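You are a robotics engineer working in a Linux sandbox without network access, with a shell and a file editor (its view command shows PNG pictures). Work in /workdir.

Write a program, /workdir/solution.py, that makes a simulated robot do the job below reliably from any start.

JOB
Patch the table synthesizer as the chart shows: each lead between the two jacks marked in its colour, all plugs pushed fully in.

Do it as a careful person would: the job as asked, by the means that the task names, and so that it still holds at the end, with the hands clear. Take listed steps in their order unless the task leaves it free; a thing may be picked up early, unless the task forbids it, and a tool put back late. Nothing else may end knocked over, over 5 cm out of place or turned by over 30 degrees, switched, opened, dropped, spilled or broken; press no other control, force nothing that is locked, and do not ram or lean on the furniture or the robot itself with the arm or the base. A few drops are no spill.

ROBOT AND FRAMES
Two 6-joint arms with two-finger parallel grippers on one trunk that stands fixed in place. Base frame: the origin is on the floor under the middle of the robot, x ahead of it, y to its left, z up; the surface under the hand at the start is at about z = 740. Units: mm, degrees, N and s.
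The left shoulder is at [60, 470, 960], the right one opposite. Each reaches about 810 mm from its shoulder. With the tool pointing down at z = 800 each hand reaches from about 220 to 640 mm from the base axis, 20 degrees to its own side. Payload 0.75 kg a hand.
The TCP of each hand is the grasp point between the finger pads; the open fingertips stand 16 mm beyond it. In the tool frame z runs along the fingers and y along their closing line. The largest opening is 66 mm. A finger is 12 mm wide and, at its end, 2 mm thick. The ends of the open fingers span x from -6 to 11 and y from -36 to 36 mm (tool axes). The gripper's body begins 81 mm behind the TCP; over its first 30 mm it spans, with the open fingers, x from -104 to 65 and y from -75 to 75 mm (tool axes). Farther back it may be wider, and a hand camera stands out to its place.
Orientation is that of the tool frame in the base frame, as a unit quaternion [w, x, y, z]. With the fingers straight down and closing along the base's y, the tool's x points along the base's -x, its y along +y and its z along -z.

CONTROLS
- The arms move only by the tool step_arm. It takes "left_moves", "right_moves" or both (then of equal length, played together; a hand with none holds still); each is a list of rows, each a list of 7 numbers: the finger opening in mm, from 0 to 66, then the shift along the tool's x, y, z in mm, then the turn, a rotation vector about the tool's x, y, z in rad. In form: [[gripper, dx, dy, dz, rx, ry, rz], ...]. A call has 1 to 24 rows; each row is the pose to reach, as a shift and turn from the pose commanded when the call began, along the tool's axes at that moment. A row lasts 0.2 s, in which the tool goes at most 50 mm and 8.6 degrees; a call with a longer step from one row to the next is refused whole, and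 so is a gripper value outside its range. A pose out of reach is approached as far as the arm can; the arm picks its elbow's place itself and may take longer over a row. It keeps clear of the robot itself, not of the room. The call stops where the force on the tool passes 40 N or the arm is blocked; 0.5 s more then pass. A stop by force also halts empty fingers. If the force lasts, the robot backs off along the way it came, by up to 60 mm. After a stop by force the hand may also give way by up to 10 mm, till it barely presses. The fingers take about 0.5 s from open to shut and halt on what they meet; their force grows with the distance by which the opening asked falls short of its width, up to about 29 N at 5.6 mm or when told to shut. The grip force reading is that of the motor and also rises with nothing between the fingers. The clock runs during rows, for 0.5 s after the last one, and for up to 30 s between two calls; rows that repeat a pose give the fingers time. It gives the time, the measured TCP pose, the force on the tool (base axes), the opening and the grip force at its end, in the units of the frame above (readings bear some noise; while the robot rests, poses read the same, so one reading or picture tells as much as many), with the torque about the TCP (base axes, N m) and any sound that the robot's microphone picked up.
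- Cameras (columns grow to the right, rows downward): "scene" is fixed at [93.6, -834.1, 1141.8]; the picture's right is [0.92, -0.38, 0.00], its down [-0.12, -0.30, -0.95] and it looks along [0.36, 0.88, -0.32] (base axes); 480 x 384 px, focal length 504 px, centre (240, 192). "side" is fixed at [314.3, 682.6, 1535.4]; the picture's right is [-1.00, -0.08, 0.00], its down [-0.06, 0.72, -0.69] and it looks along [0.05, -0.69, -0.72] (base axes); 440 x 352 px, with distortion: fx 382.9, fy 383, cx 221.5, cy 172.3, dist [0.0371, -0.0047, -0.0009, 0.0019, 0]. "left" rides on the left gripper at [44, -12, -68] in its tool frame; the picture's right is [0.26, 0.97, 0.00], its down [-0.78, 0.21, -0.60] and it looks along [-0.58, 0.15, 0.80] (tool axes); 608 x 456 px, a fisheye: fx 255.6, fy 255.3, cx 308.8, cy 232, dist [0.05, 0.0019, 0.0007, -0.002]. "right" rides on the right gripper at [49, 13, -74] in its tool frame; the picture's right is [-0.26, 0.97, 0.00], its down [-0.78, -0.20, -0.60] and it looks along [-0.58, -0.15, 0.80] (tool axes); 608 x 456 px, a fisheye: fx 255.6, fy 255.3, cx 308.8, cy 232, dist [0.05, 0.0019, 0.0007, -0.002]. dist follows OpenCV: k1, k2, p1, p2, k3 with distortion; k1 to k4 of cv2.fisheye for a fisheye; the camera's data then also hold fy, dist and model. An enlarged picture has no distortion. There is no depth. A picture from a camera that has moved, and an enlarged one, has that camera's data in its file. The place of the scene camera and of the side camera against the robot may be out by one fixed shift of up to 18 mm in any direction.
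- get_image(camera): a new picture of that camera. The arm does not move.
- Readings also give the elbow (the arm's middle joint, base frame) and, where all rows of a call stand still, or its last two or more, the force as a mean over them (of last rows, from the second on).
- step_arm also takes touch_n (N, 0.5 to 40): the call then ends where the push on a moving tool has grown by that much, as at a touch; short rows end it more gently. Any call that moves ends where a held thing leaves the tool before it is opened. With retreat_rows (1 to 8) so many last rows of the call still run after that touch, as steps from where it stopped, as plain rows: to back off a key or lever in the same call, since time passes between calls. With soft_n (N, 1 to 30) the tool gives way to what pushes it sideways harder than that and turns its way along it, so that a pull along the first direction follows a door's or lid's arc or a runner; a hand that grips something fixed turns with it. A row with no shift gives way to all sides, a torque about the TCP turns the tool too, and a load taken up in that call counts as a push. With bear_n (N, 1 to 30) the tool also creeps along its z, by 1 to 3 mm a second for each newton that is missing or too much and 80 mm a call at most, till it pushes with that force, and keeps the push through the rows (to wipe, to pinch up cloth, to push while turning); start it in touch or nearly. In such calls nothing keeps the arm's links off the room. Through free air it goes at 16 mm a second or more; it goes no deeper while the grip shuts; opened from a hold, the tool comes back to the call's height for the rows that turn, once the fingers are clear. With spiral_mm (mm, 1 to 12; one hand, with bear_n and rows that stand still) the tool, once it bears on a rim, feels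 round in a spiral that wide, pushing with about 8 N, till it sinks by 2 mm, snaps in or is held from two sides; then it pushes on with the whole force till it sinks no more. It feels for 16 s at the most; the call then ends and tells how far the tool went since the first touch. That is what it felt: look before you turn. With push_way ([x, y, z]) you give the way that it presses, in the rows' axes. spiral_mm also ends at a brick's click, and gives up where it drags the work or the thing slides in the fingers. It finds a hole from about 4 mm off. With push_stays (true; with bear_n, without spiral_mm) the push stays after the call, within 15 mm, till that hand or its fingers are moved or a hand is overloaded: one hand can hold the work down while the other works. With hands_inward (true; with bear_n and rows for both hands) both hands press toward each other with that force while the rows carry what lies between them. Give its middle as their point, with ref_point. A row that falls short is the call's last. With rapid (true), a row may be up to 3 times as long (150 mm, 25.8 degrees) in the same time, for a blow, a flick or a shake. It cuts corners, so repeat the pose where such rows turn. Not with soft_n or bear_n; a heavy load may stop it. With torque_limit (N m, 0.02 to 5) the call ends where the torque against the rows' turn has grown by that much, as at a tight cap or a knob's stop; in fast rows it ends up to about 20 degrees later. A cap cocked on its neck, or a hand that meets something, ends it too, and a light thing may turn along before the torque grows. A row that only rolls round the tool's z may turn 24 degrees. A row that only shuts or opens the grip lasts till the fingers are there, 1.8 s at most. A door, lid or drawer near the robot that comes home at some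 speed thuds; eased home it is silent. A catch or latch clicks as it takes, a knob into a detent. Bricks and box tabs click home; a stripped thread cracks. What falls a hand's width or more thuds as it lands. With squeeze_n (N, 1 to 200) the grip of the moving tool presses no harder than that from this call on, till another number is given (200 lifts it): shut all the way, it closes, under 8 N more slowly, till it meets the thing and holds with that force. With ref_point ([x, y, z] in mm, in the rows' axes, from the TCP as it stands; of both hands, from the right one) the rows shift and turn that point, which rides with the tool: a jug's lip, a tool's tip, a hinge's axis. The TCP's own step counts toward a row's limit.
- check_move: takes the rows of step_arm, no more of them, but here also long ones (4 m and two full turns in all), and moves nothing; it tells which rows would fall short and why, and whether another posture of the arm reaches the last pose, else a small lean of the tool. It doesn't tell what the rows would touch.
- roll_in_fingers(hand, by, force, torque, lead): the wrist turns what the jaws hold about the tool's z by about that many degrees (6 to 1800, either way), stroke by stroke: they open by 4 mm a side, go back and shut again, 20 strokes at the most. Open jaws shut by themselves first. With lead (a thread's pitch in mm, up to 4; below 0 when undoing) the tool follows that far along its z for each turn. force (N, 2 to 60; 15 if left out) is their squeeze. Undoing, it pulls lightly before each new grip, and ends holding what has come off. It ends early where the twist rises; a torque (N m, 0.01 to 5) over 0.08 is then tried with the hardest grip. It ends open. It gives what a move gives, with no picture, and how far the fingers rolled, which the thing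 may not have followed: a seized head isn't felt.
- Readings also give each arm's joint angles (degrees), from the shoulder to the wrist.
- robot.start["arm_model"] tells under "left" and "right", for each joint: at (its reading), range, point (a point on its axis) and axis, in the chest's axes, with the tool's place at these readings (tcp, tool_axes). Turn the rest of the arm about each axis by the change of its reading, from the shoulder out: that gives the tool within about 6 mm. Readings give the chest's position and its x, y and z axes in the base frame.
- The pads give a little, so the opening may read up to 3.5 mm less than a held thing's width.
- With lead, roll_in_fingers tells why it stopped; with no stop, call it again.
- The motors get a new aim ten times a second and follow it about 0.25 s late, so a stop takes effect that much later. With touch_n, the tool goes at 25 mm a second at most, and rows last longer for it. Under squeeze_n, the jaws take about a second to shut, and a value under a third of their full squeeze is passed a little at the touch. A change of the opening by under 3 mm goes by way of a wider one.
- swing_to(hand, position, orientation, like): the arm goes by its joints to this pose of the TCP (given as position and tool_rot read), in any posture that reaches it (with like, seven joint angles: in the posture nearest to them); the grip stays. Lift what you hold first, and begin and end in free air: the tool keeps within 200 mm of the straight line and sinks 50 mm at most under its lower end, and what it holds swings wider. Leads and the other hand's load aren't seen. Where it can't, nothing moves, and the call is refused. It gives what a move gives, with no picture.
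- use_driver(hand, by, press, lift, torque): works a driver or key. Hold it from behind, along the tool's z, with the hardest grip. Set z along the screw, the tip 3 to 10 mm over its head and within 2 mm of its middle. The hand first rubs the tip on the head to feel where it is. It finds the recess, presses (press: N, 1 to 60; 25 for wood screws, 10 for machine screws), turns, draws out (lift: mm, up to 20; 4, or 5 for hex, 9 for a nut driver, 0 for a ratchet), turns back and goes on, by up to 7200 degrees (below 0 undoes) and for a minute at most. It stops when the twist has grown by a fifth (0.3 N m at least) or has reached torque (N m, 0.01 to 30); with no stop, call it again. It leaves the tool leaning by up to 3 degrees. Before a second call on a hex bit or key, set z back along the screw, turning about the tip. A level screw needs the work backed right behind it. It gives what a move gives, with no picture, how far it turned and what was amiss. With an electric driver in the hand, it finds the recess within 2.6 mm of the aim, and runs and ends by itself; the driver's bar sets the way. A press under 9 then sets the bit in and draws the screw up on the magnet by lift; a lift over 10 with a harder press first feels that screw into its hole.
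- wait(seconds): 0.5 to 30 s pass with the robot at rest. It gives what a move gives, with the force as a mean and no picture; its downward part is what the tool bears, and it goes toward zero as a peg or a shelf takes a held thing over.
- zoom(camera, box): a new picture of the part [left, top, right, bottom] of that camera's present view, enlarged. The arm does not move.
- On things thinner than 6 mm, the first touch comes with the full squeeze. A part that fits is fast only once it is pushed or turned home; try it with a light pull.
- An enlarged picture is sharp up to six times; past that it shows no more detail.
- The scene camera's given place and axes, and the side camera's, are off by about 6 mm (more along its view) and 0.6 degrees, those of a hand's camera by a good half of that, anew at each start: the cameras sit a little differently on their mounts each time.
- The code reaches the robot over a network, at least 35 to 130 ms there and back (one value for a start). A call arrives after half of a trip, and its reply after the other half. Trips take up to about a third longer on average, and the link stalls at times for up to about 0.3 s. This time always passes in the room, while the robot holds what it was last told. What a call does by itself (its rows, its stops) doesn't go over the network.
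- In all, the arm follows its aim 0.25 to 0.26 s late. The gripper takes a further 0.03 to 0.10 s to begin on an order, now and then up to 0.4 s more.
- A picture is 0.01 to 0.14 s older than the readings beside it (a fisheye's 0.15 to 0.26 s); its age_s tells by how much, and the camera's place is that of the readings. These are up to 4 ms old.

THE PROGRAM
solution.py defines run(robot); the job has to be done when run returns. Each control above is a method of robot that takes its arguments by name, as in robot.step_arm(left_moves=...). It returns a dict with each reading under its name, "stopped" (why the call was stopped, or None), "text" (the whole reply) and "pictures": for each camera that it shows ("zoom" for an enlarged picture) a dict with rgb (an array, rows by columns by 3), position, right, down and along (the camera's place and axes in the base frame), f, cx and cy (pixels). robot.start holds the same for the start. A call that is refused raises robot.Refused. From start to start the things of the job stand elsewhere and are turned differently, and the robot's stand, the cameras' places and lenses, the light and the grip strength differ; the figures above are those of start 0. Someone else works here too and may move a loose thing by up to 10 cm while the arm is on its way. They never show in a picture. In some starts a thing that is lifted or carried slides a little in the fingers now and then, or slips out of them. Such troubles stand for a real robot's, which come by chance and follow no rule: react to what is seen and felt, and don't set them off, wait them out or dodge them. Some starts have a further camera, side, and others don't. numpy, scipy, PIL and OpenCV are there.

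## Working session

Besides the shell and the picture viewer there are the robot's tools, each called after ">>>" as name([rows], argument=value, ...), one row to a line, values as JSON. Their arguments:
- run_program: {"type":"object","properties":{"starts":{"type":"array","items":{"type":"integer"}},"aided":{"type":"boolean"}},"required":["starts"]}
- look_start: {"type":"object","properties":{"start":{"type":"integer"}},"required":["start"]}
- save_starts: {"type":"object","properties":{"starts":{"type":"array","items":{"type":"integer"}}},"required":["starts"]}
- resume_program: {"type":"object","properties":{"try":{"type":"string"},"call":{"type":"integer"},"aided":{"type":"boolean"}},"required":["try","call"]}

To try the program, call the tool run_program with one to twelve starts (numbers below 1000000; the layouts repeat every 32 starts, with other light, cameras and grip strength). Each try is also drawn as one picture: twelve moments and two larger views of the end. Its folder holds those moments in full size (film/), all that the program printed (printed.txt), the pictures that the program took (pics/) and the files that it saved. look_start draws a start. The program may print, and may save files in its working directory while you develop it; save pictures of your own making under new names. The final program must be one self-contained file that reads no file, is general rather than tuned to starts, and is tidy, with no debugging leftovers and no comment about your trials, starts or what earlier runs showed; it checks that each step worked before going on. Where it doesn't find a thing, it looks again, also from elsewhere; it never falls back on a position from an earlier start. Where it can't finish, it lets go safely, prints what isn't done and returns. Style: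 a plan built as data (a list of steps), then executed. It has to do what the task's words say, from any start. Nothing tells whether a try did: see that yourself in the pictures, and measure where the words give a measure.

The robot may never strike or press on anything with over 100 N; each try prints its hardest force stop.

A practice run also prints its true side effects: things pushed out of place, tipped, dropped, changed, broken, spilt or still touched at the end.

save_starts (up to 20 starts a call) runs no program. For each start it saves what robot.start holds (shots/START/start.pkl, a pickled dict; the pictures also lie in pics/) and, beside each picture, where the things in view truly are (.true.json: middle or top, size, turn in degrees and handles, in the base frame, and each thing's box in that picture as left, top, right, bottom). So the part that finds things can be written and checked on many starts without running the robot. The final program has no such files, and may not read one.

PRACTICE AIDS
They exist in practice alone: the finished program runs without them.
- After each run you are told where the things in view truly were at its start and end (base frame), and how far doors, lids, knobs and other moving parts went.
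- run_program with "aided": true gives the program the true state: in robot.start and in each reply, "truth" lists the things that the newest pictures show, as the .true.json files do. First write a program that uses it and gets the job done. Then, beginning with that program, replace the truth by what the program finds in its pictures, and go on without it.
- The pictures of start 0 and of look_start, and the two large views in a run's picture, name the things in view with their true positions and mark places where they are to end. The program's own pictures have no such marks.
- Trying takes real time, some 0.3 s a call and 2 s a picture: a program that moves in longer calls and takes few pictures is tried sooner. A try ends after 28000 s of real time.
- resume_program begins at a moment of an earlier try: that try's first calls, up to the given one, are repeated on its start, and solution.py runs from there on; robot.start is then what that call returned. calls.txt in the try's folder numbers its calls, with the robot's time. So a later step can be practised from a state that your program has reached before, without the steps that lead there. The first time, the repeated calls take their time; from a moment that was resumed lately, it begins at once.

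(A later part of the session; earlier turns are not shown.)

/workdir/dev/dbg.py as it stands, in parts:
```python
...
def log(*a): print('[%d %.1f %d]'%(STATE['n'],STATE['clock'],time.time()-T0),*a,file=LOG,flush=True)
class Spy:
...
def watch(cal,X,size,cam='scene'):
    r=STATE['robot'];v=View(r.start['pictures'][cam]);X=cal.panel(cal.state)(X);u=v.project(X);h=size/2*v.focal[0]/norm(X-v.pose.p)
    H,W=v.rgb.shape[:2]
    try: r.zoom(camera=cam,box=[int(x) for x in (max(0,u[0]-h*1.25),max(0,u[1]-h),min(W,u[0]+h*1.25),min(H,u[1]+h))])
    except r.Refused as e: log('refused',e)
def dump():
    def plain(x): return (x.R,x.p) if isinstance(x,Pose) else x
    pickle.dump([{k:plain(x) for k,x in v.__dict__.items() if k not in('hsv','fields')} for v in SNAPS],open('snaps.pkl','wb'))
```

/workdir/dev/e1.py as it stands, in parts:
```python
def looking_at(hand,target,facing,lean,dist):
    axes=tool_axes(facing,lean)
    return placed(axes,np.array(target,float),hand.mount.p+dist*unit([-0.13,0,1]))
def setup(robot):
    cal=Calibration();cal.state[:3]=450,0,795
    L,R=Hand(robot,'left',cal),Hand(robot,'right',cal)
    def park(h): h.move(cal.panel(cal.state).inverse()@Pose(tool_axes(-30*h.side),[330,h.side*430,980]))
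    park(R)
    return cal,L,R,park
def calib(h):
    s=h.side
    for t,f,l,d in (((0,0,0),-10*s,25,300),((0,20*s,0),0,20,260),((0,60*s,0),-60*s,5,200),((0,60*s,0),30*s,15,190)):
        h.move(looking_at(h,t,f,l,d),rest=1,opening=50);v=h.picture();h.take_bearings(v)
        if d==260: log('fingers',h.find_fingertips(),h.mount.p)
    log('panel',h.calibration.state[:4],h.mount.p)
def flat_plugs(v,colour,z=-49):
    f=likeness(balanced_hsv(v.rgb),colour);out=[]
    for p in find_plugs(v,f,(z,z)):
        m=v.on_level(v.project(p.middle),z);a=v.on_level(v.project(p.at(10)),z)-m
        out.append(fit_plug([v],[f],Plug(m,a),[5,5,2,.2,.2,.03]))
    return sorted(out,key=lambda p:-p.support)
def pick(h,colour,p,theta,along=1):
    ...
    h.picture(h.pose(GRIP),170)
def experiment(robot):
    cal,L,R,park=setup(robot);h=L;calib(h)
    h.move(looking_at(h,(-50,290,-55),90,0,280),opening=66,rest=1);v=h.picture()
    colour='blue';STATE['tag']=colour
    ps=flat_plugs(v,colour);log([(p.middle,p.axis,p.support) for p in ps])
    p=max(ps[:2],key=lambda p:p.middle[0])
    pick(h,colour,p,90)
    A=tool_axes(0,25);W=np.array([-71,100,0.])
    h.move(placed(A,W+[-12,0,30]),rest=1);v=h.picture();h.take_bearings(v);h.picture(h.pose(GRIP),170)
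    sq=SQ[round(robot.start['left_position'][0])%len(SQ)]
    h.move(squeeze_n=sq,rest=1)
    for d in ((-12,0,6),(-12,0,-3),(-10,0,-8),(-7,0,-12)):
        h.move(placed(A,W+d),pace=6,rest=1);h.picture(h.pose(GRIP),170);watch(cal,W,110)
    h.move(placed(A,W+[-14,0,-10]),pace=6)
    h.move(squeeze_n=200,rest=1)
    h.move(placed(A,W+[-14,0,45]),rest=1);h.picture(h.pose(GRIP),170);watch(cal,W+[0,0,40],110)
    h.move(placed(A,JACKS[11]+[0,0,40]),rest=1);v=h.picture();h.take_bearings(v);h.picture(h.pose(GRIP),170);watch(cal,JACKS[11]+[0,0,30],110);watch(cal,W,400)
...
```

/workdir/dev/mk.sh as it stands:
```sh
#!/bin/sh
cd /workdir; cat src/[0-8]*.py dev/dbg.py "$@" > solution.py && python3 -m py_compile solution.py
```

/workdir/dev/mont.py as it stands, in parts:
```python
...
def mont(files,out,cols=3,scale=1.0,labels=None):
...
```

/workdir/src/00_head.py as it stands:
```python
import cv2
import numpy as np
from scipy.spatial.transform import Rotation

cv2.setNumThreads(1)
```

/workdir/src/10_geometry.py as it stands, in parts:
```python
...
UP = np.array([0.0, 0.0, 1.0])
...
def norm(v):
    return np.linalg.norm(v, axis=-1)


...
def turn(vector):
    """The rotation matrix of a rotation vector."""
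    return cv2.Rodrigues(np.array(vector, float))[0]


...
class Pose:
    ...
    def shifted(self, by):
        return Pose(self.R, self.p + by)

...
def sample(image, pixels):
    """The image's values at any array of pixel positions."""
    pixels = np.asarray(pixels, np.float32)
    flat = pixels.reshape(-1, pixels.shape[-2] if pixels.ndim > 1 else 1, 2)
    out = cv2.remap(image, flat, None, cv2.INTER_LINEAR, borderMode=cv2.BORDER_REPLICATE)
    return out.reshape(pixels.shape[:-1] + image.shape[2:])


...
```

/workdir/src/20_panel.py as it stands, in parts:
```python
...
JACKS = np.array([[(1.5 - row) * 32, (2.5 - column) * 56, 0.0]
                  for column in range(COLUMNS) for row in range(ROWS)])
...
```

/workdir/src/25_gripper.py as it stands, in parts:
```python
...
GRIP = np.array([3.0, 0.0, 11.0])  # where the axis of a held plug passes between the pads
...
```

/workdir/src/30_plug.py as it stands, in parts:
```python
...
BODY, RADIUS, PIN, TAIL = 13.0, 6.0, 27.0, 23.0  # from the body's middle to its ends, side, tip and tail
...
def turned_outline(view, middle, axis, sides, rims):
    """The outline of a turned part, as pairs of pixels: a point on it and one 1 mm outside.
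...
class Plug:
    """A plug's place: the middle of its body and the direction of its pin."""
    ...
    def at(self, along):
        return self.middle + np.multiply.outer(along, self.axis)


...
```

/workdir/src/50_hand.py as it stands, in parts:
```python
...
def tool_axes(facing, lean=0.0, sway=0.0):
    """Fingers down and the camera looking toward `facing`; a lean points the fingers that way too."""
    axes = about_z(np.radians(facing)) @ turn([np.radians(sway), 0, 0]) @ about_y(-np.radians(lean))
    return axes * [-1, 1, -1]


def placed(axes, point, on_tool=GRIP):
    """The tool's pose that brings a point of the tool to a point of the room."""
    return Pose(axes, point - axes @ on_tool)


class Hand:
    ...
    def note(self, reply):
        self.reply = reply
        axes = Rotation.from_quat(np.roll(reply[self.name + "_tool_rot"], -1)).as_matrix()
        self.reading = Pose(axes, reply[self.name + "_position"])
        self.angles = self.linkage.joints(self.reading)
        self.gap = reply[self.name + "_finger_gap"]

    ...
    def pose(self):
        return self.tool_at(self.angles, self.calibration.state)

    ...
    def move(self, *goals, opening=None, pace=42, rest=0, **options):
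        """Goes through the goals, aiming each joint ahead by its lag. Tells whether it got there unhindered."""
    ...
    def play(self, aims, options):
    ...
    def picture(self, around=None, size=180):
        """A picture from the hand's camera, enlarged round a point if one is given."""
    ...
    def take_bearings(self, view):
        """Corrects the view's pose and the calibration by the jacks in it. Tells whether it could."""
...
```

View /workdir/view/a.png

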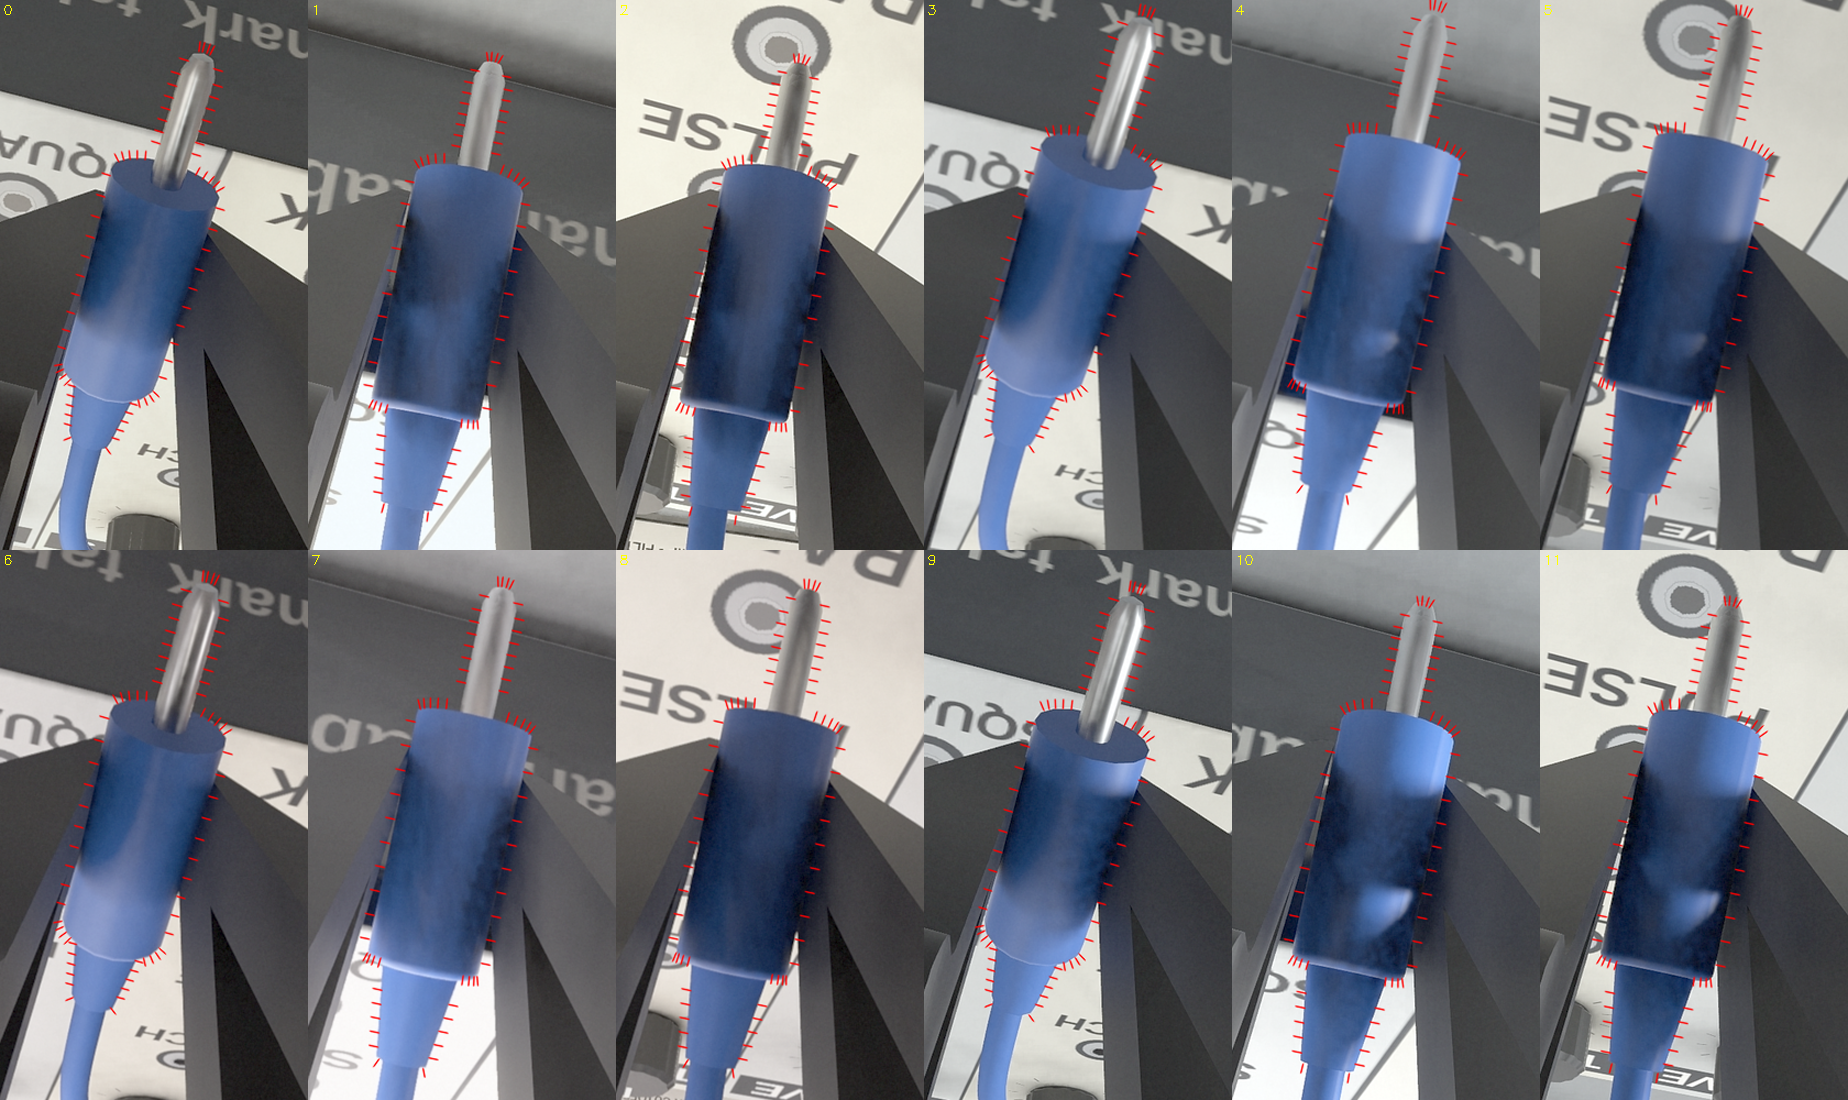

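```bash
cd /workdir && cat > src/32_held.py <<'E'
def fine_outline(view, middle, axis):
    """Like plug_outline, for a plug so near that its pin and the steps of its body show."""
    sides = ([(a, 1.75) for a in np.linspace(17, 24.5, 7)] + [(26, 1.3)] + [(a, RADIUS) for a in np.linspace(-11, 12, 10)]
             + [(a, 5.82 + 0.14 * a) for a in np.linspace(-22, -16, 5)])
    rims = [(PIN, 0.9, 1, (50, 75, 105, 130)), (BODY, RADIUS, 1, (20, 30, 40, 50, 60, 120, 130, 140, 150, 160)),
            (-12.3, RADIUS, -1, (15, 25, 35, 45, 135, 145, 155, 165)), (-TAIL, 2.6, -1, (25, 155))]
    return turned_outline(view, middle, axis, sides, rims)


def evolve(score, guesses, tolerances):
    """Breeds guesses toward the best score(guesses, tolerance) as the tolerance shrinks."""
    rng = np.random.default_rng(0)
    for stage, tolerance in enumerate(tolerances):
        scores = score(guesses, tolerance)
        best = guesses[np.argsort(-scores)[:450 // (stage + 3)]]
        a, b, c = best[rng.integers(len(best), size=(3, 500))]
        guesses = np.r_[best, a + (b - c) * rng.uniform(0.1, 0.8, (500, 1))]
    return best[:4].mean(0), scores.max()


def scatter(mean, spread, count):
    return mean + spread * np.random.default_rng(1).normal(size=(count, len(mean)))


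def sharpness(view, pairs, tolerance):
    """How clearly the picture has an edge within so many mm of each outline, from 0 to 1."""
    points, outward = pairs[..., 0, :], (pairs[..., 1, :] - pairs[..., 0, :]) * tolerance
    image = cv2.GaussianBlur(np.sqrt(np.float32(view.rgb) / 255), (0, 0), 0.7 * np.median(norm(outward[0])))
    change = norm(sample(image, points + outward) - sample(image, points - outward))
    return np.mean(change / (change + 0.1), -1)


def find_held_plug(view, mount, slant, doubt):
    """The plug between the fingers, in tool axes, if it stands about `slant` degrees off the tool's z."""
    view = copy.copy(view)
    view.pose = mount
    mean, spread = np.array([-6, 0.5, 0, np.radians(slant), 0]), np.array([3, 2, 0.4, np.radians(doubt), 0.02])

    def unpack(values):
        along, off, aside, angle, wobble = np.moveaxis(values, -1, 0)
        sin, cos = np.sin(angle), np.cos(angle)
        middle = HINGE + np.stack([along * sin + off * cos, aside, along * cos - off * sin], -1)
        return middle, np.stack([sin, wobble, cos], -1)

    def score(guesses, tolerance):
        oddness = norm((guesses - mean) / spread) ** 2
        return sharpness(view, fine_outline(view, *unpack(guesses)), tolerance) - 0.002 * oddness

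    values, support = evolve(score, scatter(mean, spread, 3000), np.geomspace(0.6, 0.1, 11))
    return Plug(*unpack(values), support=support)


E
sed -i '1i import copy\n' src/00_head.py
sed -i 's/^GRIP = .*/&\nHINGE = np.array([8.3, 0.0, 11.0])  # the point about which a lightly held plug turns when its tail is pushed up/' src/25_gripper.py
python3 - <<'E'
s=open('/workdir/dev/e1.py').read()
s=s[:s.index('def experiment')]+'''def slant(p): return np.degrees(np.arctan2(p.axis[0],p.axis[2]))
def held(h,th,d=12):
    v=h.picture(h.pose(GRIP+[4,0,0]),170);p=find_held_plug(v,h.mount,th,d);log('held',p.middle,'th %.1f'%slant(p),'tip',p.at(PIN),'%.2f'%p.support,'tip in room',h.pose(p.at(PIN)),h.pose.R@p.axis);return p
def upright(p,facing):
    A=tool_axes(facing,slant(p));return turn(np.cross(A@p.axis,-UP))@A
def pivot(h,W,cal):
    A=tool_axes(0,20)
    h.move(placed(A,W+[-13,0,30]),rest=1);v=h.picture();h.take_bearings(v)
    h.move(placed(A,W+[-12,0,8]),squeeze_n=4,rest=2)
    h.move(*[placed(A,W+d) for d in ((-12,0,-3),(-10,0,-12),(-9,0,-20))],pace=5)
    h.move(placed(A,W+[-6,0,-21]),pace=2);watch(cal,W,110);held(h,42)
    h.move(placed(A,W+[-16,0,-15]),pace=6)
    h.move(squeeze_n=200,rest=1)
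    h.move(placed(A,W+[-16,0,50]))
def sync(h):
    r=h.robot.swing_to(hand=h.name,position=h.reply[h.name+'_position'],orientation=h.reply[h.name+'_tool_rot']);h.note(r)
def experiment(robot):
    k=[14,2,29,19][[round(x) for x in XS].index(round(robot.start['left_position'][0]))]
    cal,L,R,park=setup(robot);h=L;sync(L);calib(h)
    h.move(looking_at(h,(-50,290,-55),90,0,280),opening=66,rest=1);v=h.picture()
    colour='blue';STATE['tag']=colour
    ps=flat_plugs(v,colour);log([(p.middle,p.axis,p.support) for p in ps])
    p=ps[0]
    pick(h,colour,p,90,-2)
    W=np.array([-71,100,0.]);pivot(h,W,cal)
    J=JACKS[11]
    h.move(placed(tool_axes(0,40),J+[0,0,45]),rest=1);h.take_bearings(h.picture());p=held(h,40)
    A=upright(p,0);tip=p.at(PIN)
    off={14:[0,0,0],2:[0,0,0],29:[0,1.8,0],19:[1.2,0,0]}[k]
    h.move(placed(A,J+off+[0,0,8],tip),rest=1);h.take_bearings(h.picture());held(h,40)
    h.move(placed(A,J+off+[0,0,5],tip),rest=1)
    h.move(placed(A,J+off+[0,0,2],tip),rest=1);held(h,40);watch(cal,J,80)
    if k in(14,19):
        for z in (-1,-4,-7,-10,-13,-15,-17):
            if not h.move(placed(A,J+off+[0,0,z],tip),rest=2): break
            log('tip',h.pose(tip)-J,h.reply.get('left_mean force'))
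    else:
        h.move(rest=3,bear_n=15,spiral_mm=3) if 0 else h.play([h.aim]*4,dict(bear_n=15,spiral_mm=3));log('tip',h.pose(tip)-J,h.reply['left_wrist_force'])
    h.take_bearings(h.picture());held(h,40);watch(cal,J,80)
    if k==19:
        for z in range(-15,0,1):
            h.move(placed(A,J+[0,0,z],tip),rest=2);log('tip',h.pose(tip)-J,h.reply.get('left_mean force'))
        return
    h.move(opening=22,rest=1);held(h,40)
    h.move(h.pose.shifted(h.pose.R@[10,0,-50]),rest=1);h.take_bearings(h.picture());h.picture(J,150);watch(cal,J,80)
    h.move(looking_at(h,(-30,80,0),0,10,300),rest=1,opening=66);h.take_bearings(h.picture());watch(cal,J,400)
XS=%s
'''%[__import__('pickle').load(open(f'/workdir/shots/{s}/start.pkl','rb'))['left_position'][0] for s in (14,2,29,19)] .__repr__() if 0 else s[:s.index('def experiment')]
open('/workdir/dev/e_common.py','w').write(s+'''def slant(p): return np.degrees(np.arctan2(p.axis[0],p.axis[2]))
def held(h,th,d=12):
    v=h.picture(h.pose(GRIP+[4,0,0]),170);p=find_held_plug(v,h.mount,th,d);log('held',p.middle,'th %.1f'%slant(p),'tip',p.at(PIN),'%.2f'%p.support,'tip in room',h.pose(p.at(PIN)),h.pose.R@p.axis);return p
def upright(p,facing):
    A=tool_axes(facing,slant(p));return turn(np.cross(A@p.axis,-UP))@A
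def pivot(h,W,cal):
    A=tool_axes(0,20)
    h.move(placed(A,W+[-13,0,30]),rest=1);v=h.picture();h.take_bearings(v)
    h.move(placed(A,W+[-12,0,8]),squeeze_n=4,rest=2)
    h.move(*[placed(A,W+d) for d in ((-12,0,-3),(-10,0,-12),(-9,0,-20))],pace=5)
    h.move(placed(A,W+[-6,0,-21]),pace=2);watch(cal,W,110);held(h,42)
    h.move(placed(A,W+[-16,0,-15]),pace=6)
    h.move(squeeze_n=200,rest=1)
    h.move(placed(A,W+[-16,0,50]))
def sync(h):
    r=h.robot.swing_to(hand=h.name,position=h.reply[h.name+'_position'],orientation=h.reply[h.name+'_tool_rot']);h.note(r)
def which(robot):
    return [s for s in range(32) if pickle.load(open(f'/workdir/shots/{s}/start.pkl','rb'))['left_position']==robot.start['left_position']]
def run(robot):
    try: experiment(Spy(robot))
    except Exception: log(traceback.format_exc());print('EXC')
    dump()
''')
import pickle
XS={s:pickle.load(open(f'/workdir/shots/{s}/start.pkl','rb'))['left_position'] for s in range(32)}
open('/workdir/dev/e_common.py','a').write(f"XS={XS}\ndef which(robot): return min(XS,key=lambda s:norm(np.subtract(XS[s],robot.start['left_position'])))\n")
E
cat > dev/e2.py <<'E'
def experiment(robot):
    k=which(robot)
    cal,L,R,park=setup(robot);h=L;sync(L);calib(h)
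    h.move(looking_at(h,(-50,290,-55),90,0,280),opening=66,rest=1);v=h.picture()
    colour='blue';STATE['tag']=colour
    ps=flat_plugs(v,colour);log([(p.middle,p.axis,p.support) for p in ps])
    p=ps[0]
    pick(h,colour,p,90,-2)
    W=np.array([-71,100,0.]);pivot(h,W,cal)
    J=JACKS[11]
    h.move(placed(tool_axes(0,40),J+[0,0,45]),rest=1);h.take_bearings(h.picture());p=held(h,40)
    A=upright(p,0);tip=p.at(PIN)
    off={14:[0,0,0],2:[0,0,0],29:[0,1.8,0],19:[1.2,0,0]}[k]
    h.move(placed(A,J+off+[0,0,8],tip),rest=1);h.take_bearings(h.picture());held(h,40)
    h.move(placed(A,J+off+[0,0,5],tip),rest=1)
    h.move(placed(A,J+off+[0,0,2],tip),rest=1);held(h,40);watch(cal,J,80)
    if k in(14,19):
        for z in (-1,-4,-7,-10,-13,-15,-17):
            if not h.move(placed(A,J+off+[0,0,z],tip),rest=2): break
            log('tip',h.pose(tip)-J,h.reply.get('left_mean force'))
    else:
        h.play([h.aim]*4,dict(bear_n=15,spiral_mm=3));log('tip',h.pose(tip)-J,h.reply['left_wrist_force'])
    h.take_bearings(h.picture());held(h,40);watch(cal,J,80)
    if k==19:
        for z in range(-15,0,1):
            h.move(placed(A,J+[0,0,z],tip),rest=2);log('tip',h.pose(tip)-J,h.reply.get('left_mean force'))
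        return
    h.move(opening=22,rest=1);held(h,40)
    h.move(h.pose.shifted(h.pose.R@[10,0,-50]),rest=1);h.take_bearings(h.picture());h.picture(J,150);watch(cal,J,80)
    h.move(looking_at(h,(-30,80,0),0,10,300),rest=1,opening=66);h.take_bearings(h.picture());watch(cal,J,400)
E
sed -i "s/dict(bear_n=15,spiral_mm=3)/dict(bear_n=15,spiral_mm=3,push_way=[float(x) for x in p.axis])/" dev/e2.py
dev/mk.sh dev/e_common.py dev/e2.py
```

```text
(no output)
```

>>> run_program(starts=[14,2,29,19])

```text
start 14: the program ran to its end; ended at 51 s after 60 calls; force stops 0; side effects: none; picture: runs/010_start14/film.png
truly, at the start (base frame, mm): red patch lead middle [432.0, -313.0, 744.0]; red plug middle [394.0, -225.0, 746.0], turned -165.0 degrees; red plug middle [429.0, -217.0, 746.0], turned -168.0 degrees; yellow patch lead middle [458.0, 392.0, 745.0]; yellow plug middle [409.0, 316.0, 746.0], turned -39.0 degrees; yellow plug middle [444.0, 298.0, 747.0], turned -28.0 degrees; pink patch lead middle [537.0, 297.0, 743.0]; pink plug middle [580.0, 210.0, 746.0], turned 142.0 degrees; pink plug middle [611.0, 233.0, 746.0], turned -155.0 degrees; green patch lead middle [338.0, -338.0, 743.0]; green plug middle [304.0, -247.0, 746.0], turned 29.0 degrees; green plug middle [342.0, -241.0, 746.0], turned 177.0 degrees; purple patch lead middle [558.0, -352.0, 743.0]; purple plug middle [583.0, -258.0, 746.0], turned 130.0 degrees; purple plug middle [617.0, -275.0, 746.0], turned -5.0 degrees; blue patch lead middle [342.0, 365.0, 743.0]
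truly, at the end (base frame, mm): red patch lead middle [432.0, -313.0, 744.0]; red plug middle [394.0, -225.0, 746.0], turned -165.0 degrees; red plug middle [429.0, -217.0, 746.0], turned -168.0 degrees; yellow patch lead middle [458.0, 392.0, 745.0]; yellow plug middle [409.0, 316.0, 746.0], turned -39.0 degrees; yellow plug middle [444.0, 298.0, 747.0], turned -28.0 degrees; pink patch lead middle [537.0, 297.0, 743.0]; pink plug middle [580.0, 210.0, 746.0], turned 142.0 degrees; pink plug middle [611.0, 233.0, 746.0], turned -155.0 degrees; green patch lead middle [338.0, -338.0, 743.0]; green plug middle [304.0, -247.0, 746.0], turned 29.0 degrees; green plug middle [342.0, -241.0, 746.0], turned 177.0 degrees; purple patch lead middle [558.0, -352.0, 743.0]; purple plug middle [583.0, -258.0, 746.0], turned 130.0 degrees; purple plug middle [617.0, -275.0, 746.0], turned -5.0 degrees; blue patch lead middle [357.0, 143.0, 839.0]

start 2: the program ran to its end; ended at 58 s after 54 calls; force stops 0; side effects: none; picture: runs/010_start2/film.png
truly, at the start (base frame, mm): red patch lead middle [494.0, -340.0, 743.0]; red plug middle [444.0, -259.0, 746.0], turned 140.0 degrees; red plug middle [479.0, -243.0, 746.0], turned 46.0 degrees; yellow patch lead middle [457.0, 396.0, 743.0]; yellow plug middle [447.0, 300.0, 746.0], turned 54.0 degrees; yellow plug middle [484.0, 303.0, 746.0], turned 121.0 degrees; pink patch lead middle [650.0, 288.0, 743.0]; pink plug middle [629.0, 194.0, 746.0], turned 13.0 degrees; pink plug middle [666.0, 192.0, 746.0], turned 160.0 degrees; green patch lead middle [388.0, -327.0, 743.0]; green plug middle [364.0, -233.0, 746.0], turned 24.0 degrees; green plug middle [402.0, -231.0, 746.0], turned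 172.0 degrees; purple patch lead middle [668.0, -315.0, 743.0]; purple plug middle [616.0, -233.0, 746.0], turned 177.0 degrees; purple plug middle [652.0, -219.0, 746.0], turned 42.0 degrees; blue patch lead middle [362.0, 337.0, 743.0]
truly, at the end (base frame, mm): red patch lead middle [494.0, -340.0, 743.0]; red plug middle [444.0, -259.0, 746.0], turned 140.0 degrees; red plug middle [479.0, -243.0, 746.0], turned 46.0 degrees; yellow patch lead middle [457.0, 396.0, 743.0]; yellow plug middle [447.0, 300.0, 746.0], turned 54.0 degrees; yellow plug middle [484.0, 303.0, 746.0], turned 121.0 degrees; pink patch lead middle [650.0, 288.0, 743.0]; pink plug middle [629.0, 194.0, 746.0], turned 13.0 degrees; pink plug middle [666.0, 192.0, 746.0], turned 160.0 degrees; green patch lead middle [388.0, -327.0, 743.0]; green plug middle [364.0, -233.0, 746.0], turned 24.0 degrees; green plug middle [402.0, -231.0, 746.0], turned 172.0 degrees; purple patch lead middle [668.0, -315.0, 743.0]; purple plug middle [616.0, -233.0, 746.0], turned 177.0 degrees; purple plug middle [652.0, -219.0, 746.0], turned 42.0 degrees; blue patch lead middle [482.0, 135.0, 802.0]

start 29: the program ran to its end; ended at 51 s after 54 calls; force stops 0; side effects: none; picture: runs/010_start29/film.png
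truly, at the start (base frame, mm): red patch lead middle [427.0, -453.0, 743.0]; red plug middle [422.0, -357.0, 746.0], turned 33.0 degrees; red plug middle [459.0, -362.0, 746.0], turned 12.0 degrees; yellow patch lead middle [457.0, 298.0, 743.0]; yellow plug middle [440.0, 202.0, 746.0], turned 34.0 degrees; yellow plug middle [478.0, 203.0, 746.0], turned 134.0 degrees; pink patch lead middle [691.0, 259.0, 743.0]; pink plug middle [657.0, 168.0, 746.0], turned 6.0 degrees; pink plug middle [695.0, 162.0, 746.0], turned 152.0 degrees; green patch lead middle [306.0, -395.0, 742.0]; green plug middle [336.0, -303.0, 746.0], turned -29.0 degrees; green plug middle [369.0, -322.0, 746.0], turned -29.0 degrees; purple patch lead middle [658.0, -430.0, 743.0]; purple plug middle [610.0, -346.0, 746.0], turned 174.0 degrees; purple plug middle [647.0, -334.0, 746.0], turned 39.0 degrees; blue patch lead middle [352.0, 298.0, 743.0]
truly, at the end (base frame, mm): red patch lead middle [427.0, -453.0, 743.0]; red plug middle [422.0, -357.0, 746.0], turned 33.0 degrees; red plug middle [459.0, -362.0, 746.0], turned 12.0 degrees; yellow patch lead middle [457.0, 298.0, 743.0]; yellow plug middle [440.0, 202.0, 746.0], turned 43.0 degrees; yellow plug middle [478.0, 203.0, 746.0], turned 134.0 degrees; pink patch lead middle [691.0, 259.0, 743.0]; pink plug middle [657.0, 168.0, 746.0], turned 6.0 degrees; pink plug middle [695.0, 162.0, 746.0], turned 152.0 degrees; green patch lead middle [306.0, -395.0, 742.0]; green plug middle [336.0, -303.0, 746.0], turned -29.0 degrees; green plug middle [369.0, -322.0, 746.0], turned -29.0 degrees; purple patch lead middle [658.0, -430.0, 743.0]; purple plug middle [610.0, -346.0, 746.0], turned 174.0 degrees; purple plug middle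 [647.0, -334.0, 746.0], turned 39.0 degrees; blue patch lead middle [436.0, 58.0, 803.0]

start 19: the program ran to its end; ended at 65 s after 66 calls; force stops 0; side effects: patch blue lead b is still touched; picture: runs/010_start19/film.png
truly, at the start (base frame, mm): red patch lead middle [401.0, -325.0, 743.0]; red plug middle [399.0, -229.0, 746.0], turned 118.0 degrees; red plug middle [436.0, -236.0, 746.0], turned 10.0 degrees; yellow patch lead middle [408.0, 357.0, 743.0]; yellow plug middle [386.0, 263.0, 746.0], turned 31.0 degrees; yellow plug middle [423.0, 261.0, 746.0], turned 131.0 degrees; pink patch lead middle [568.0, 362.0, 743.0]; pink plug middle [551.0, 266.0, 746.0], turned 16.0 degrees; pink plug middle [589.0, 267.0, 746.0], turned 163.0 degrees; green patch lead middle [302.0, -360.0, 743.0]; green plug middle [312.0, -263.0, 746.0], turned 4.0 degrees; green plug middle [348.0, -274.0, 746.0], turned 151.0 degrees; purple patch lead middle [559.0, -369.0, 743.0]; purple plug middle [549.0, -272.0, 746.0], turned 164.0 degrees; purple plug middle [587.0, -277.0, 746.0], turned 155.0 degrees; blue patch lead middle [300.0, 361.0, 743.0]
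truly, at the end (base frame, mm): red patch lead middle [401.0, -325.0, 743.0]; red plug middle [399.0, -229.0, 746.0], turned 118.0 degrees; red plug middle [436.0, -236.0, 746.0], turned 10.0 degrees; yellow patch lead middle [408.0, 357.0, 743.0]; yellow plug middle [386.0, 263.0, 746.0], turned 31.0 degrees; yellow plug middle [423.0, 261.0, 746.0], turned 131.0 degrees; pink patch lead middle [568.0, 362.0, 743.0]; pink plug middle [551.0, 266.0, 746.0], turned 16.0 degrees; pink plug middle [589.0, 267.0, 746.0], turned 163.0 degrees; green patch lead middle [302.0, -360.0, 743.0]; green plug middle [312.0, -263.0, 746.0], turned 4.0 degrees; green plug middle [348.0, -274.0, 746.0], turned 151.0 degrees; purple patch lead middle [559.0, -369.0, 743.0]; purple plug middle [549.0, -272.0, 746.0], turned 164.0 degrees; purple plug middle [587.0, -277.0, 746.0], turned 155.0 degrees; blue patch lead middle [364.0, 124.0, 841.0]
```

```bash
cd /workdir && tail -n +21 runs/010_start14/log.txt | cut -c1-175; for s in 2 29; do echo == $s; grep -E "held|TEXT|\] tip" runs/010_start$s/log.txt | cut -c1-330; done; echo == 19;  grep -E "held|TEXT|\] tip" runs/010_start19/log.txt | cut -c1-200; python3 - <<'E'
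from dev.load import *
ims=[]
for s in (14,2,29,19):
    F=[f for f in sorted(glob.glob(f'runs/010_start{s}/pics/*zoom.png')) if cv2.imread(f).shape[1]<600]
    ims+=(F+['x']*5)[:5]
mont(ims,'view/a.png',5,.75)
E
```

```text
[22 24.0 38] l move [-85.7 102.6  22.8] err [-1.6  2.4 -7.2] [ 1.   0.4 -0.4] F [-2.4, 3.4, 0.4] gap 10.6 33.2 lag [ 0.15  0.07 -0.66 -0.4  -0.25  0.01] ease 27 {'rest': 1}
[23 24.0 40] l bearings True [ 1.3  0.  -0.6] [ 0.07 -0.05  0.2 ] (10, np.float64(2.3))
[24 25.2 42] l move [-86.  103.4  -0.1] err [-2.9  3.2 -8.1] [ 1.2  0.6 -0. ] F [0.6, -0.9, 1.6] gap 11.4 5.4 lag [-0.38 -0.1   0.34 -0.53 -0.59  0.14] ease 24 {'squeeze_n': 4
[25 26.9 46] l move [-81.3 103.4 -27.7] err [-1.2  3.1 -7.7] [ 1.1  0.5 -0.1] F [-3.3, 2.6, 1.7] gap 11.8 3.6 lag [-0.16 -0.15 -0.36 -0.54 -0.51  0.42] ease 21 {'pace': 5}
[26 28.5 50] l move [-78.5 102.1 -27. ] err [-1.5  1.9 -6. ] [ 0.8  0.3 -0.5] F [-1.3, 0.2, -2.9] gap 11.8 2.4 lag [-0.29 -2.16 -0.5  -0.28 -0.27  0.01] ease 20 {'pace': 2}
[28 28.5 52] held [ 8.57 -0.35  8.82] th 47.1 tip [28.36 -0.64 27.19] 0.48 tip in room [-96.92 101.91 -50.8 ] [-0.46  0.01 -0.89]
[29 29.9 55] l move [-91.  105.  -24.9] err [-3.8  4.8 -9.9] [1.4 0.8 0.3] F [1.5, -2.3, -2.9] gap 11.8 3.0 lag [ 0.06 -2.59  0.27  0.19  0.1   0.05] ease 21 {'pace': 6}
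[30 30.9 57] l move [-91.7 105.8 -25.1] err [0. 0. 0.] [0. 0. 0.] F [1.9, -3.9, -2.6] gap 10.6 33.3 lag [ 0.04 -2.56  0.18  0.01 -0.01 -0.04] ease 21 {'squeeze_n': 200, 'rest'
[31 31.8 59] l move [-91.6 103.7  39.1] err [ -4.4   3.5 -10.9] [0.8 0.9 0.3] F [-1.0, 0.2, -2.8] gap 10.6 33.1 lag [-0.38 -2.37 -1.21  0.26  0.86 -0.75] ease 30 
[32 33.3 63] l move [-51.6  31.3  33.2] err [ -3.5   3.1 -11.7] [ 1.4  0.5 -0.1] F [-1.1, 4.8, 0.7] gap 10.6 32.7 lag [-0.08 -0.27 -0.78 -0.51  0.27  0.05] ease 35 {'rest': 1}
[33 33.3 64] l bearings True [ 0.3  0.1 -0.5] [ 0.03 -0.08  0.1 ] (16, np.float64(3.0))
[34 33.3 66] held [ 8.43 -0.23  9.57] th 45.4 tip [27.65 -0.44 28.53] 0.67 tip in room [-59.21  31.67   3.95] [-0.1   0.02 -0.99]
[35 34.6 69] l move [-47.4  30.1  29.9] err [-4.2  1.7 -7.9] [ 1.1  0.2 -0.3] F [-2.5, 1.0, 5.7] gap 10.6 33.2 lag [-0.26  0.15  0.09 -0.38  0.18  0.04] ease 31 {'rest': 1}
[36 34.6 70] l bearings True [ 0.2 -0.1 -0.1] [-0.05  0.04  0.06] (13, np.float64(1.9))
[37 34.6 72] held [ 8.24 -0.15  9.9 ] th 50.0 tip [28.92 -0.27 27.27] 0.67 tip in room [-54.05  30.69   0.05] [-0.08  0.02 -1.  ]
[38 35.9 75] l move [-44.1  27.2  32.7] err [-0.9 -1.1 -2.2] [ 0.1 -0.2 -0.1] F [-0.1, 1.8, 0.3] gap 10.6 32.9 lag [-0.42 -1.77 -0.3  -0.2  -0.46 -0.16] ease 31 {'rest': 1}
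[39 36.9 77] l move [-44.4  29.   30.2] err [-1.2  0.8 -1.7] [-0.2 -0.2  0. ] F [0.3, -2.0, -0.3] gap 10.6 32.8 lag [-0.35 -1.39 -0.02  0.07 -0.19 -0.75] ease 30 {'rest': 1}
[40 36.9 79] held [ 8.2  -0.12 10.06] th 48.2 tip [28.33 -0.11 28.05] 0.66 tip in room [-49.92  29.04   0.19] [-0.05  0.01 -1.  ]
[42 38.3 82] l move [-42.7  28.4  22.4] err [ 0.5  0.2 -6.5] [ 0.1  0.1 -0.1] F [0.4, 0.9, 6.5] gap 10.6 32.7 lag [-0.1   0.14 -0.46  1.02  0.13 -0.86] ease 30 {'rest': 2}
[42 38.3 82] tip [ 0.41  0.26 -7.46] [0.5, 1.35, 7.02]
[43 39.5 84] l move [-44.   28.7  22.7] err [-0.8  0.4 -3.1] [0.1 0.2 0.6] F [3.0, -1.4, -3.9] gap 10.6 32.6 lag [ 0.11 -1.84 -0.17  0.11  0.03 -0.53] ease 30 {'rest': 2}
[43 39.5 84] tip [-0.94  0.5  -7.14] [3.57, -1.44, -2.55]
[44 40.6 86] l move [-43.9  28.4  21.5] err [-0.7  0.2 -1.3] [ 0.1 -0.2 -0.3] F [-1.2, -3.7, 5.4] gap 10.6 33.1 lag [-0.31 -1.44  0.16  0.   -0.19 -0.22] ease 29 {'rest': 2}
[44 40.6 86] tip [-0.61  0.26 -8.34] [-1.7, -3.64, 4.92]
[45 41.8 89]    TEXT heard: snap
[45 41.8 89] l move [-43.5  28.   16.6] err [-0.3 -0.3 -3.2] [0.2 0.1 0. ] F [-4.1, 4.0, 9.8] gap 10.6 33.0 lag [-0.25  0.45 -0.26  0.56 -0.36  0.03] ease 29 {'rest': 2}
[45 41.8 89] tip [ -0.34  -0.15 -13.23] [-3.02, 4.9, 10.12]
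[46 42.9 91] l move [-43.6  28.1  16.7] err [-0.4 -0.1 -0.2] [ 0.1 -0.3 -0.5] F [-1.2, -3.5, 4.8] gap 10.6 32.9 lag [-0.3  -1.29  0.07  0.27 -0.1  -0.19] ease 28 {'rest': 2}
[46 42.9 91] tip [ -0.22  -0.07 -13.23] [-1.8, -2.23, 5.79]
[47 44.1 93] l move [-43.3  27.7  16.1] err [-0.1 -0.6  1.3] [ 0.5  0.1 -0.1] F [-7.6, 8.9, 15.7] gap 10.6 33.3 lag [-0.26  0.94 -0.04 -0.06 -0.09  0.8 ] ease 29 {'rest': 2}
[47 44.1 93] tip [ -0.14  -0.23 -13.73] [-6.69, 8.19, 14.4]
[48 45.2 96] l move [-42.7  27.5  15.9] err [ 0.4 -0.8  3. ] [ 0.4 -0.6 -0.1] F [-7.4, 7.0, 19.2] gap 10.6 32.9 lag [-0.38  1.02  0.73 -0.29 -1.03  0.55] ease 28 {'rest': 2}
[48 45.2 96] tip [  0.79  -0.52 -14.  ] [-7.84, 6.72, 18.64]
[49 45.2 97] l bearings True [-0.1  0.2 -0.1] [-0.02 -0.05 -0.08] (8, np.float64(0.9))
[50 45.2 99] held [ 8.28 -0.13  9.35] th 44.8 tip [27.32  0.42 28.49] 0.54 tip in room [-47.01  28.35 -13.73] [ 0.02  0.03 -1.  ]
[52 47.4 103] l move [-43.2  28.   15.6] err [0. 0. 0.] [0. 0. 0.] F [-0.3, 1.1, -0.3] gap 21.7 0.1 lag [-0.38  1.08  0.64 -0.48 -1.    0.8 ] ease 29 {'opening': 22, 'rest': 1
[53 47.4 105] held [ 8.09 -0.08  8.46] th 43.5 tip [26.68 -0.12 28.03] 0.58 tip in room [-47.52  28.39 -13.26] [ 0.04  0.02 -1.  ]
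[54 48.8 106] l move [-86.9  34.1  31.4] err [ -0.7   6.1 -11.8] [1.5 0.6 0.2] F [1.0, -4.0, -3.2] gap 21.7 0.1 lag [ 0.36 -2.43 -0.17  0.34  0.53 -0.22] ease 33 {'rest': 1}
[55 48.8 108] l bearings True [ 0.2 -0.7 -0.3] [-0.01 -0.04 -0.07] (10, np.float64(4.4))
[58 50.9 111] l move [-56.1  96.5 197.7] err [-0.7  1.8 -7. ] [0.8 0.9 0.2] F [0.1, -0.5, -2.3] gap 65.7 0.0 lag [-0.   -1.97 -0.82  0.2   0.13 -0.18] ease 47 {'rest': 1, 'ope
[59 50.9 113] l bearings True [ 0.3  0.1 -0.4] [ 0.19 -0.11 -0.18] (20, np.float64(3.5))
== 2
[28 28.8 52] held [ 9.31 -0.11 10.25] th 50.1 tip [30.02  0.01 27.57] 0.46 tip in room [-99.41 102.44 -51.32] [-0.5   0.02 -0.86]
[34 33.7 66] held [ 9.23  0.03 10.98] th 59.8 tip [32.56  0.19 24.58] 0.61 tip in room [-64.87  33.71   0.97] [-0.34  0.03 -0.94]
[37 35.5 74] held [ 9.3   0.11 10.04] th 70.5 tip [34.75  0.29 19.04] 0.64 tip in room [-58.12  31.65  -0.36] [-0.19  0.03 -0.98]
[40 38.0 80] held [9.47 0.06 9.76] th 71.2 tip [35.02  0.21 18.48] 0.62 tip in room [-54.72  29.     1.36] [-0.2  -0.01 -0.98]
[42 51.3 112]    TEXT the left tool went since the first touch: [7.9, 3.9, -23.1] | stopped in row 4 (left hand): it sank and bears again, or is held from two sides; the commanded pose is now the measured one
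[42 51.3 112] tip [  9.96   2.52 -24.32] [0.0, 0.4, 1.8]
[44 51.3 115] held [ 5.27 -0.03  4.53] th 5.8 tip [ 8.   -0.06 31.39] 0.28 tip in room [-20.3   31.75  -6.07] [ 0.82  0.02 -0.57]
[47 53.0 121] held [13.28  0.85  4.65] th -14.0 tip [ 6.73  0.93 30.84] 0.25 tip in room [-20.12  32.82  -4.46] [ 0.97  0.04 -0.25]
== 29
[28 29.1 53] held [ 8.32 -0.16  9.75] th 49.9 tip [28.98 -0.31 27.13] 0.49 tip in room [-99.6  105.91 -53.32] [-0.51  0.01 -0.86]
[34 33.6 65] held [ 8.37  0.09 10.35] th 62.3 tip [32.27  0.31 22.9 ] 0.66 tip in room [-71.96  33.2   -0.67] [-0.4   0.05 -0.92]
[37 35.4 74] held [9.12 0.3  7.34] th 92.6 tip [36.08  0.8   6.12] 0.57 tip in room [-74.3   33.15  -6.8 ] [-0.52  0.05 -0.85]
[40 37.7 81] held [9.06 0.31 7.56] th 90.7 tip [36.05  0.86  7.23] 0.57 tip in room [-63.4   32.22  -0.52] [-0.48  0.03 -0.88]
[42 45.2 99]    TEXT the left tool went since the first touch: [6.5, -0.5, -18.2] | stopped in row 4 (left hand): it sank and bears again, or is held from two sides; the commanded pose is now the measured one
[42 45.2 99] tip [ 10.18  -2.81 -22.35] [-1.2, 2.2, 1.9]
[44 45.2 103] held [ 6.1  -0.1  -6.94] th 12.3 tip [11.83  0.09 19.44] 0.28 tip in room [-32.09  25.57  -2.43] [ 0.79 -0.02 -0.61]
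[47 46.5 107] held [3.13 0.12 6.73] th 58.6 tip [26.17  1.13 20.78] 0.28 tip in room [-37.29  26.02 -15.76] [ 0.1   0.01 -0.99]
== 19
[28 29.0 55] held [8.22 0.01 8.66] th 54.2 tip [30.11  0.18 24.47] 0.48 tip in room [-102.32  104.71  -50.21] [-0.57  0.02 -0.82]
[34 33.7 69] held [ 8.29 -0.02  8.37] th 58.8 tip [31.39  0.11 22.35] 0.67 tip in room [-64.5   34.9    5.45] [-0.33  0.03 -0.94]
[37 35.4 76] held [8.37 0.01 8.44] th 62.7 tip [32.37  0.08 20.82] 0.66 tip in room [-51.4   31.14  -0.34] [-0.07  0.02 -1.  ]
[40 37.8 82] held [ 8.41 -0.    8.4 ] th 63.8 tip [32.64 -0.02 20.32] 0.63 tip in room [-50.18  28.89  -0.91] [-0.09 -0.01 -1.  ]
[42 39.3 86] tip [ 0.8   0.19 -6.92] [-3.1, 2.25, 5.42]
[43 40.5 88] tip [ 0.58  0.21 -7.04] [1.2, -1.59, 1.49]
[44 41.6 91] tip [ 0.46  0.09 -7.14] [-1.77, 0.79, 3.54]
[45 42.8 94] tip [ 2.38 -0.75 -8.21] [-4.82, 3.83, 10.53]
[46 44.0 96] tip [ 2.6  -0.61 -8.71] [-4.69, 6.21, 15.72]
[47 45.2 98] tip [ 2.69 -0.66 -9.01] [-5.0, 7.02, 17.57]
[48 46.4 101] tip [ 2.82 -1.09 -9.4 ] [-5.54, 8.53, 18.99]
[50 46.4 105] held [7.89 0.25 8.88] th 62.8 tip [31.89  1.28 21.21] 0.55 tip in room [-46.36  28.17  -9.26] [-0.06  0.03 -1.  ]
[52 48.0 108] tip [ 2.97 -1.06 -9.6 ] [-4.7, 11.26, 18.85]
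[53 49.2 111] tip [ 2.93 -0.68 -9.79] [-1.33, -0.33, 18.84]
[54 50.4 113] tip [ 1.52 -0.12 -9.69] [2.79, -3.97, 6.87]
[55 51.5 116] tip [ 1.58 -0.29 -9.79] [-2.25, 7.94, 14.4]
[56 52.7 118] tip [ 1.39 -0.05 -9.8 ] [2.35, -4.08, 5.53]
[57 53.9 120] tip [ 1.33 -0.02 -9.8 ] [1.63, -5.17, 4.64]
[58 55.1 123] tip [ 0.93  0.22 -9.8 ] [2.95, -4.23, 3.82]
[59 56.2 125] tip [ 0.71  0.11 -9.9 ] [3.46, -5.12, 2.39]
[60 57.4 127] tip [ 0.62  0.22 -9.9 ] [3.86, -6.0, 2.01]
[61 58.6 129] tip [ 0.15  0.45 -9.9 ] [3.64, -8.57, 1.58]
[62 59.8 132] tip [-0.67  1.01 -9.8 ] [3.38, -2.91, -2.13]
[63 61.0 134] tip [-1.1   0.97 -9.71] [3.47, -2.16, -3.85]
[64 62.1 137] tip [-1.08  1.3  -9.12] [0.87, -2.11, -5.04]
[65 63.3 139] tip [-0.97  1.3  -8.72] [0.42, -3.17, -5.16]
[66 64.5 141] tip [-1.05  1.36 -8.61] [2.11, -11.11, -5.53][ WARN:0@1.173] global loadsave.cpp:275 findDecoder imread_('x'): can't open/read file: check file path/integrity
[ WARN:0@1.174] global loadsave.cpp:275 findDecoder imread_('x'): can't open/read file: check file path/integrity
```

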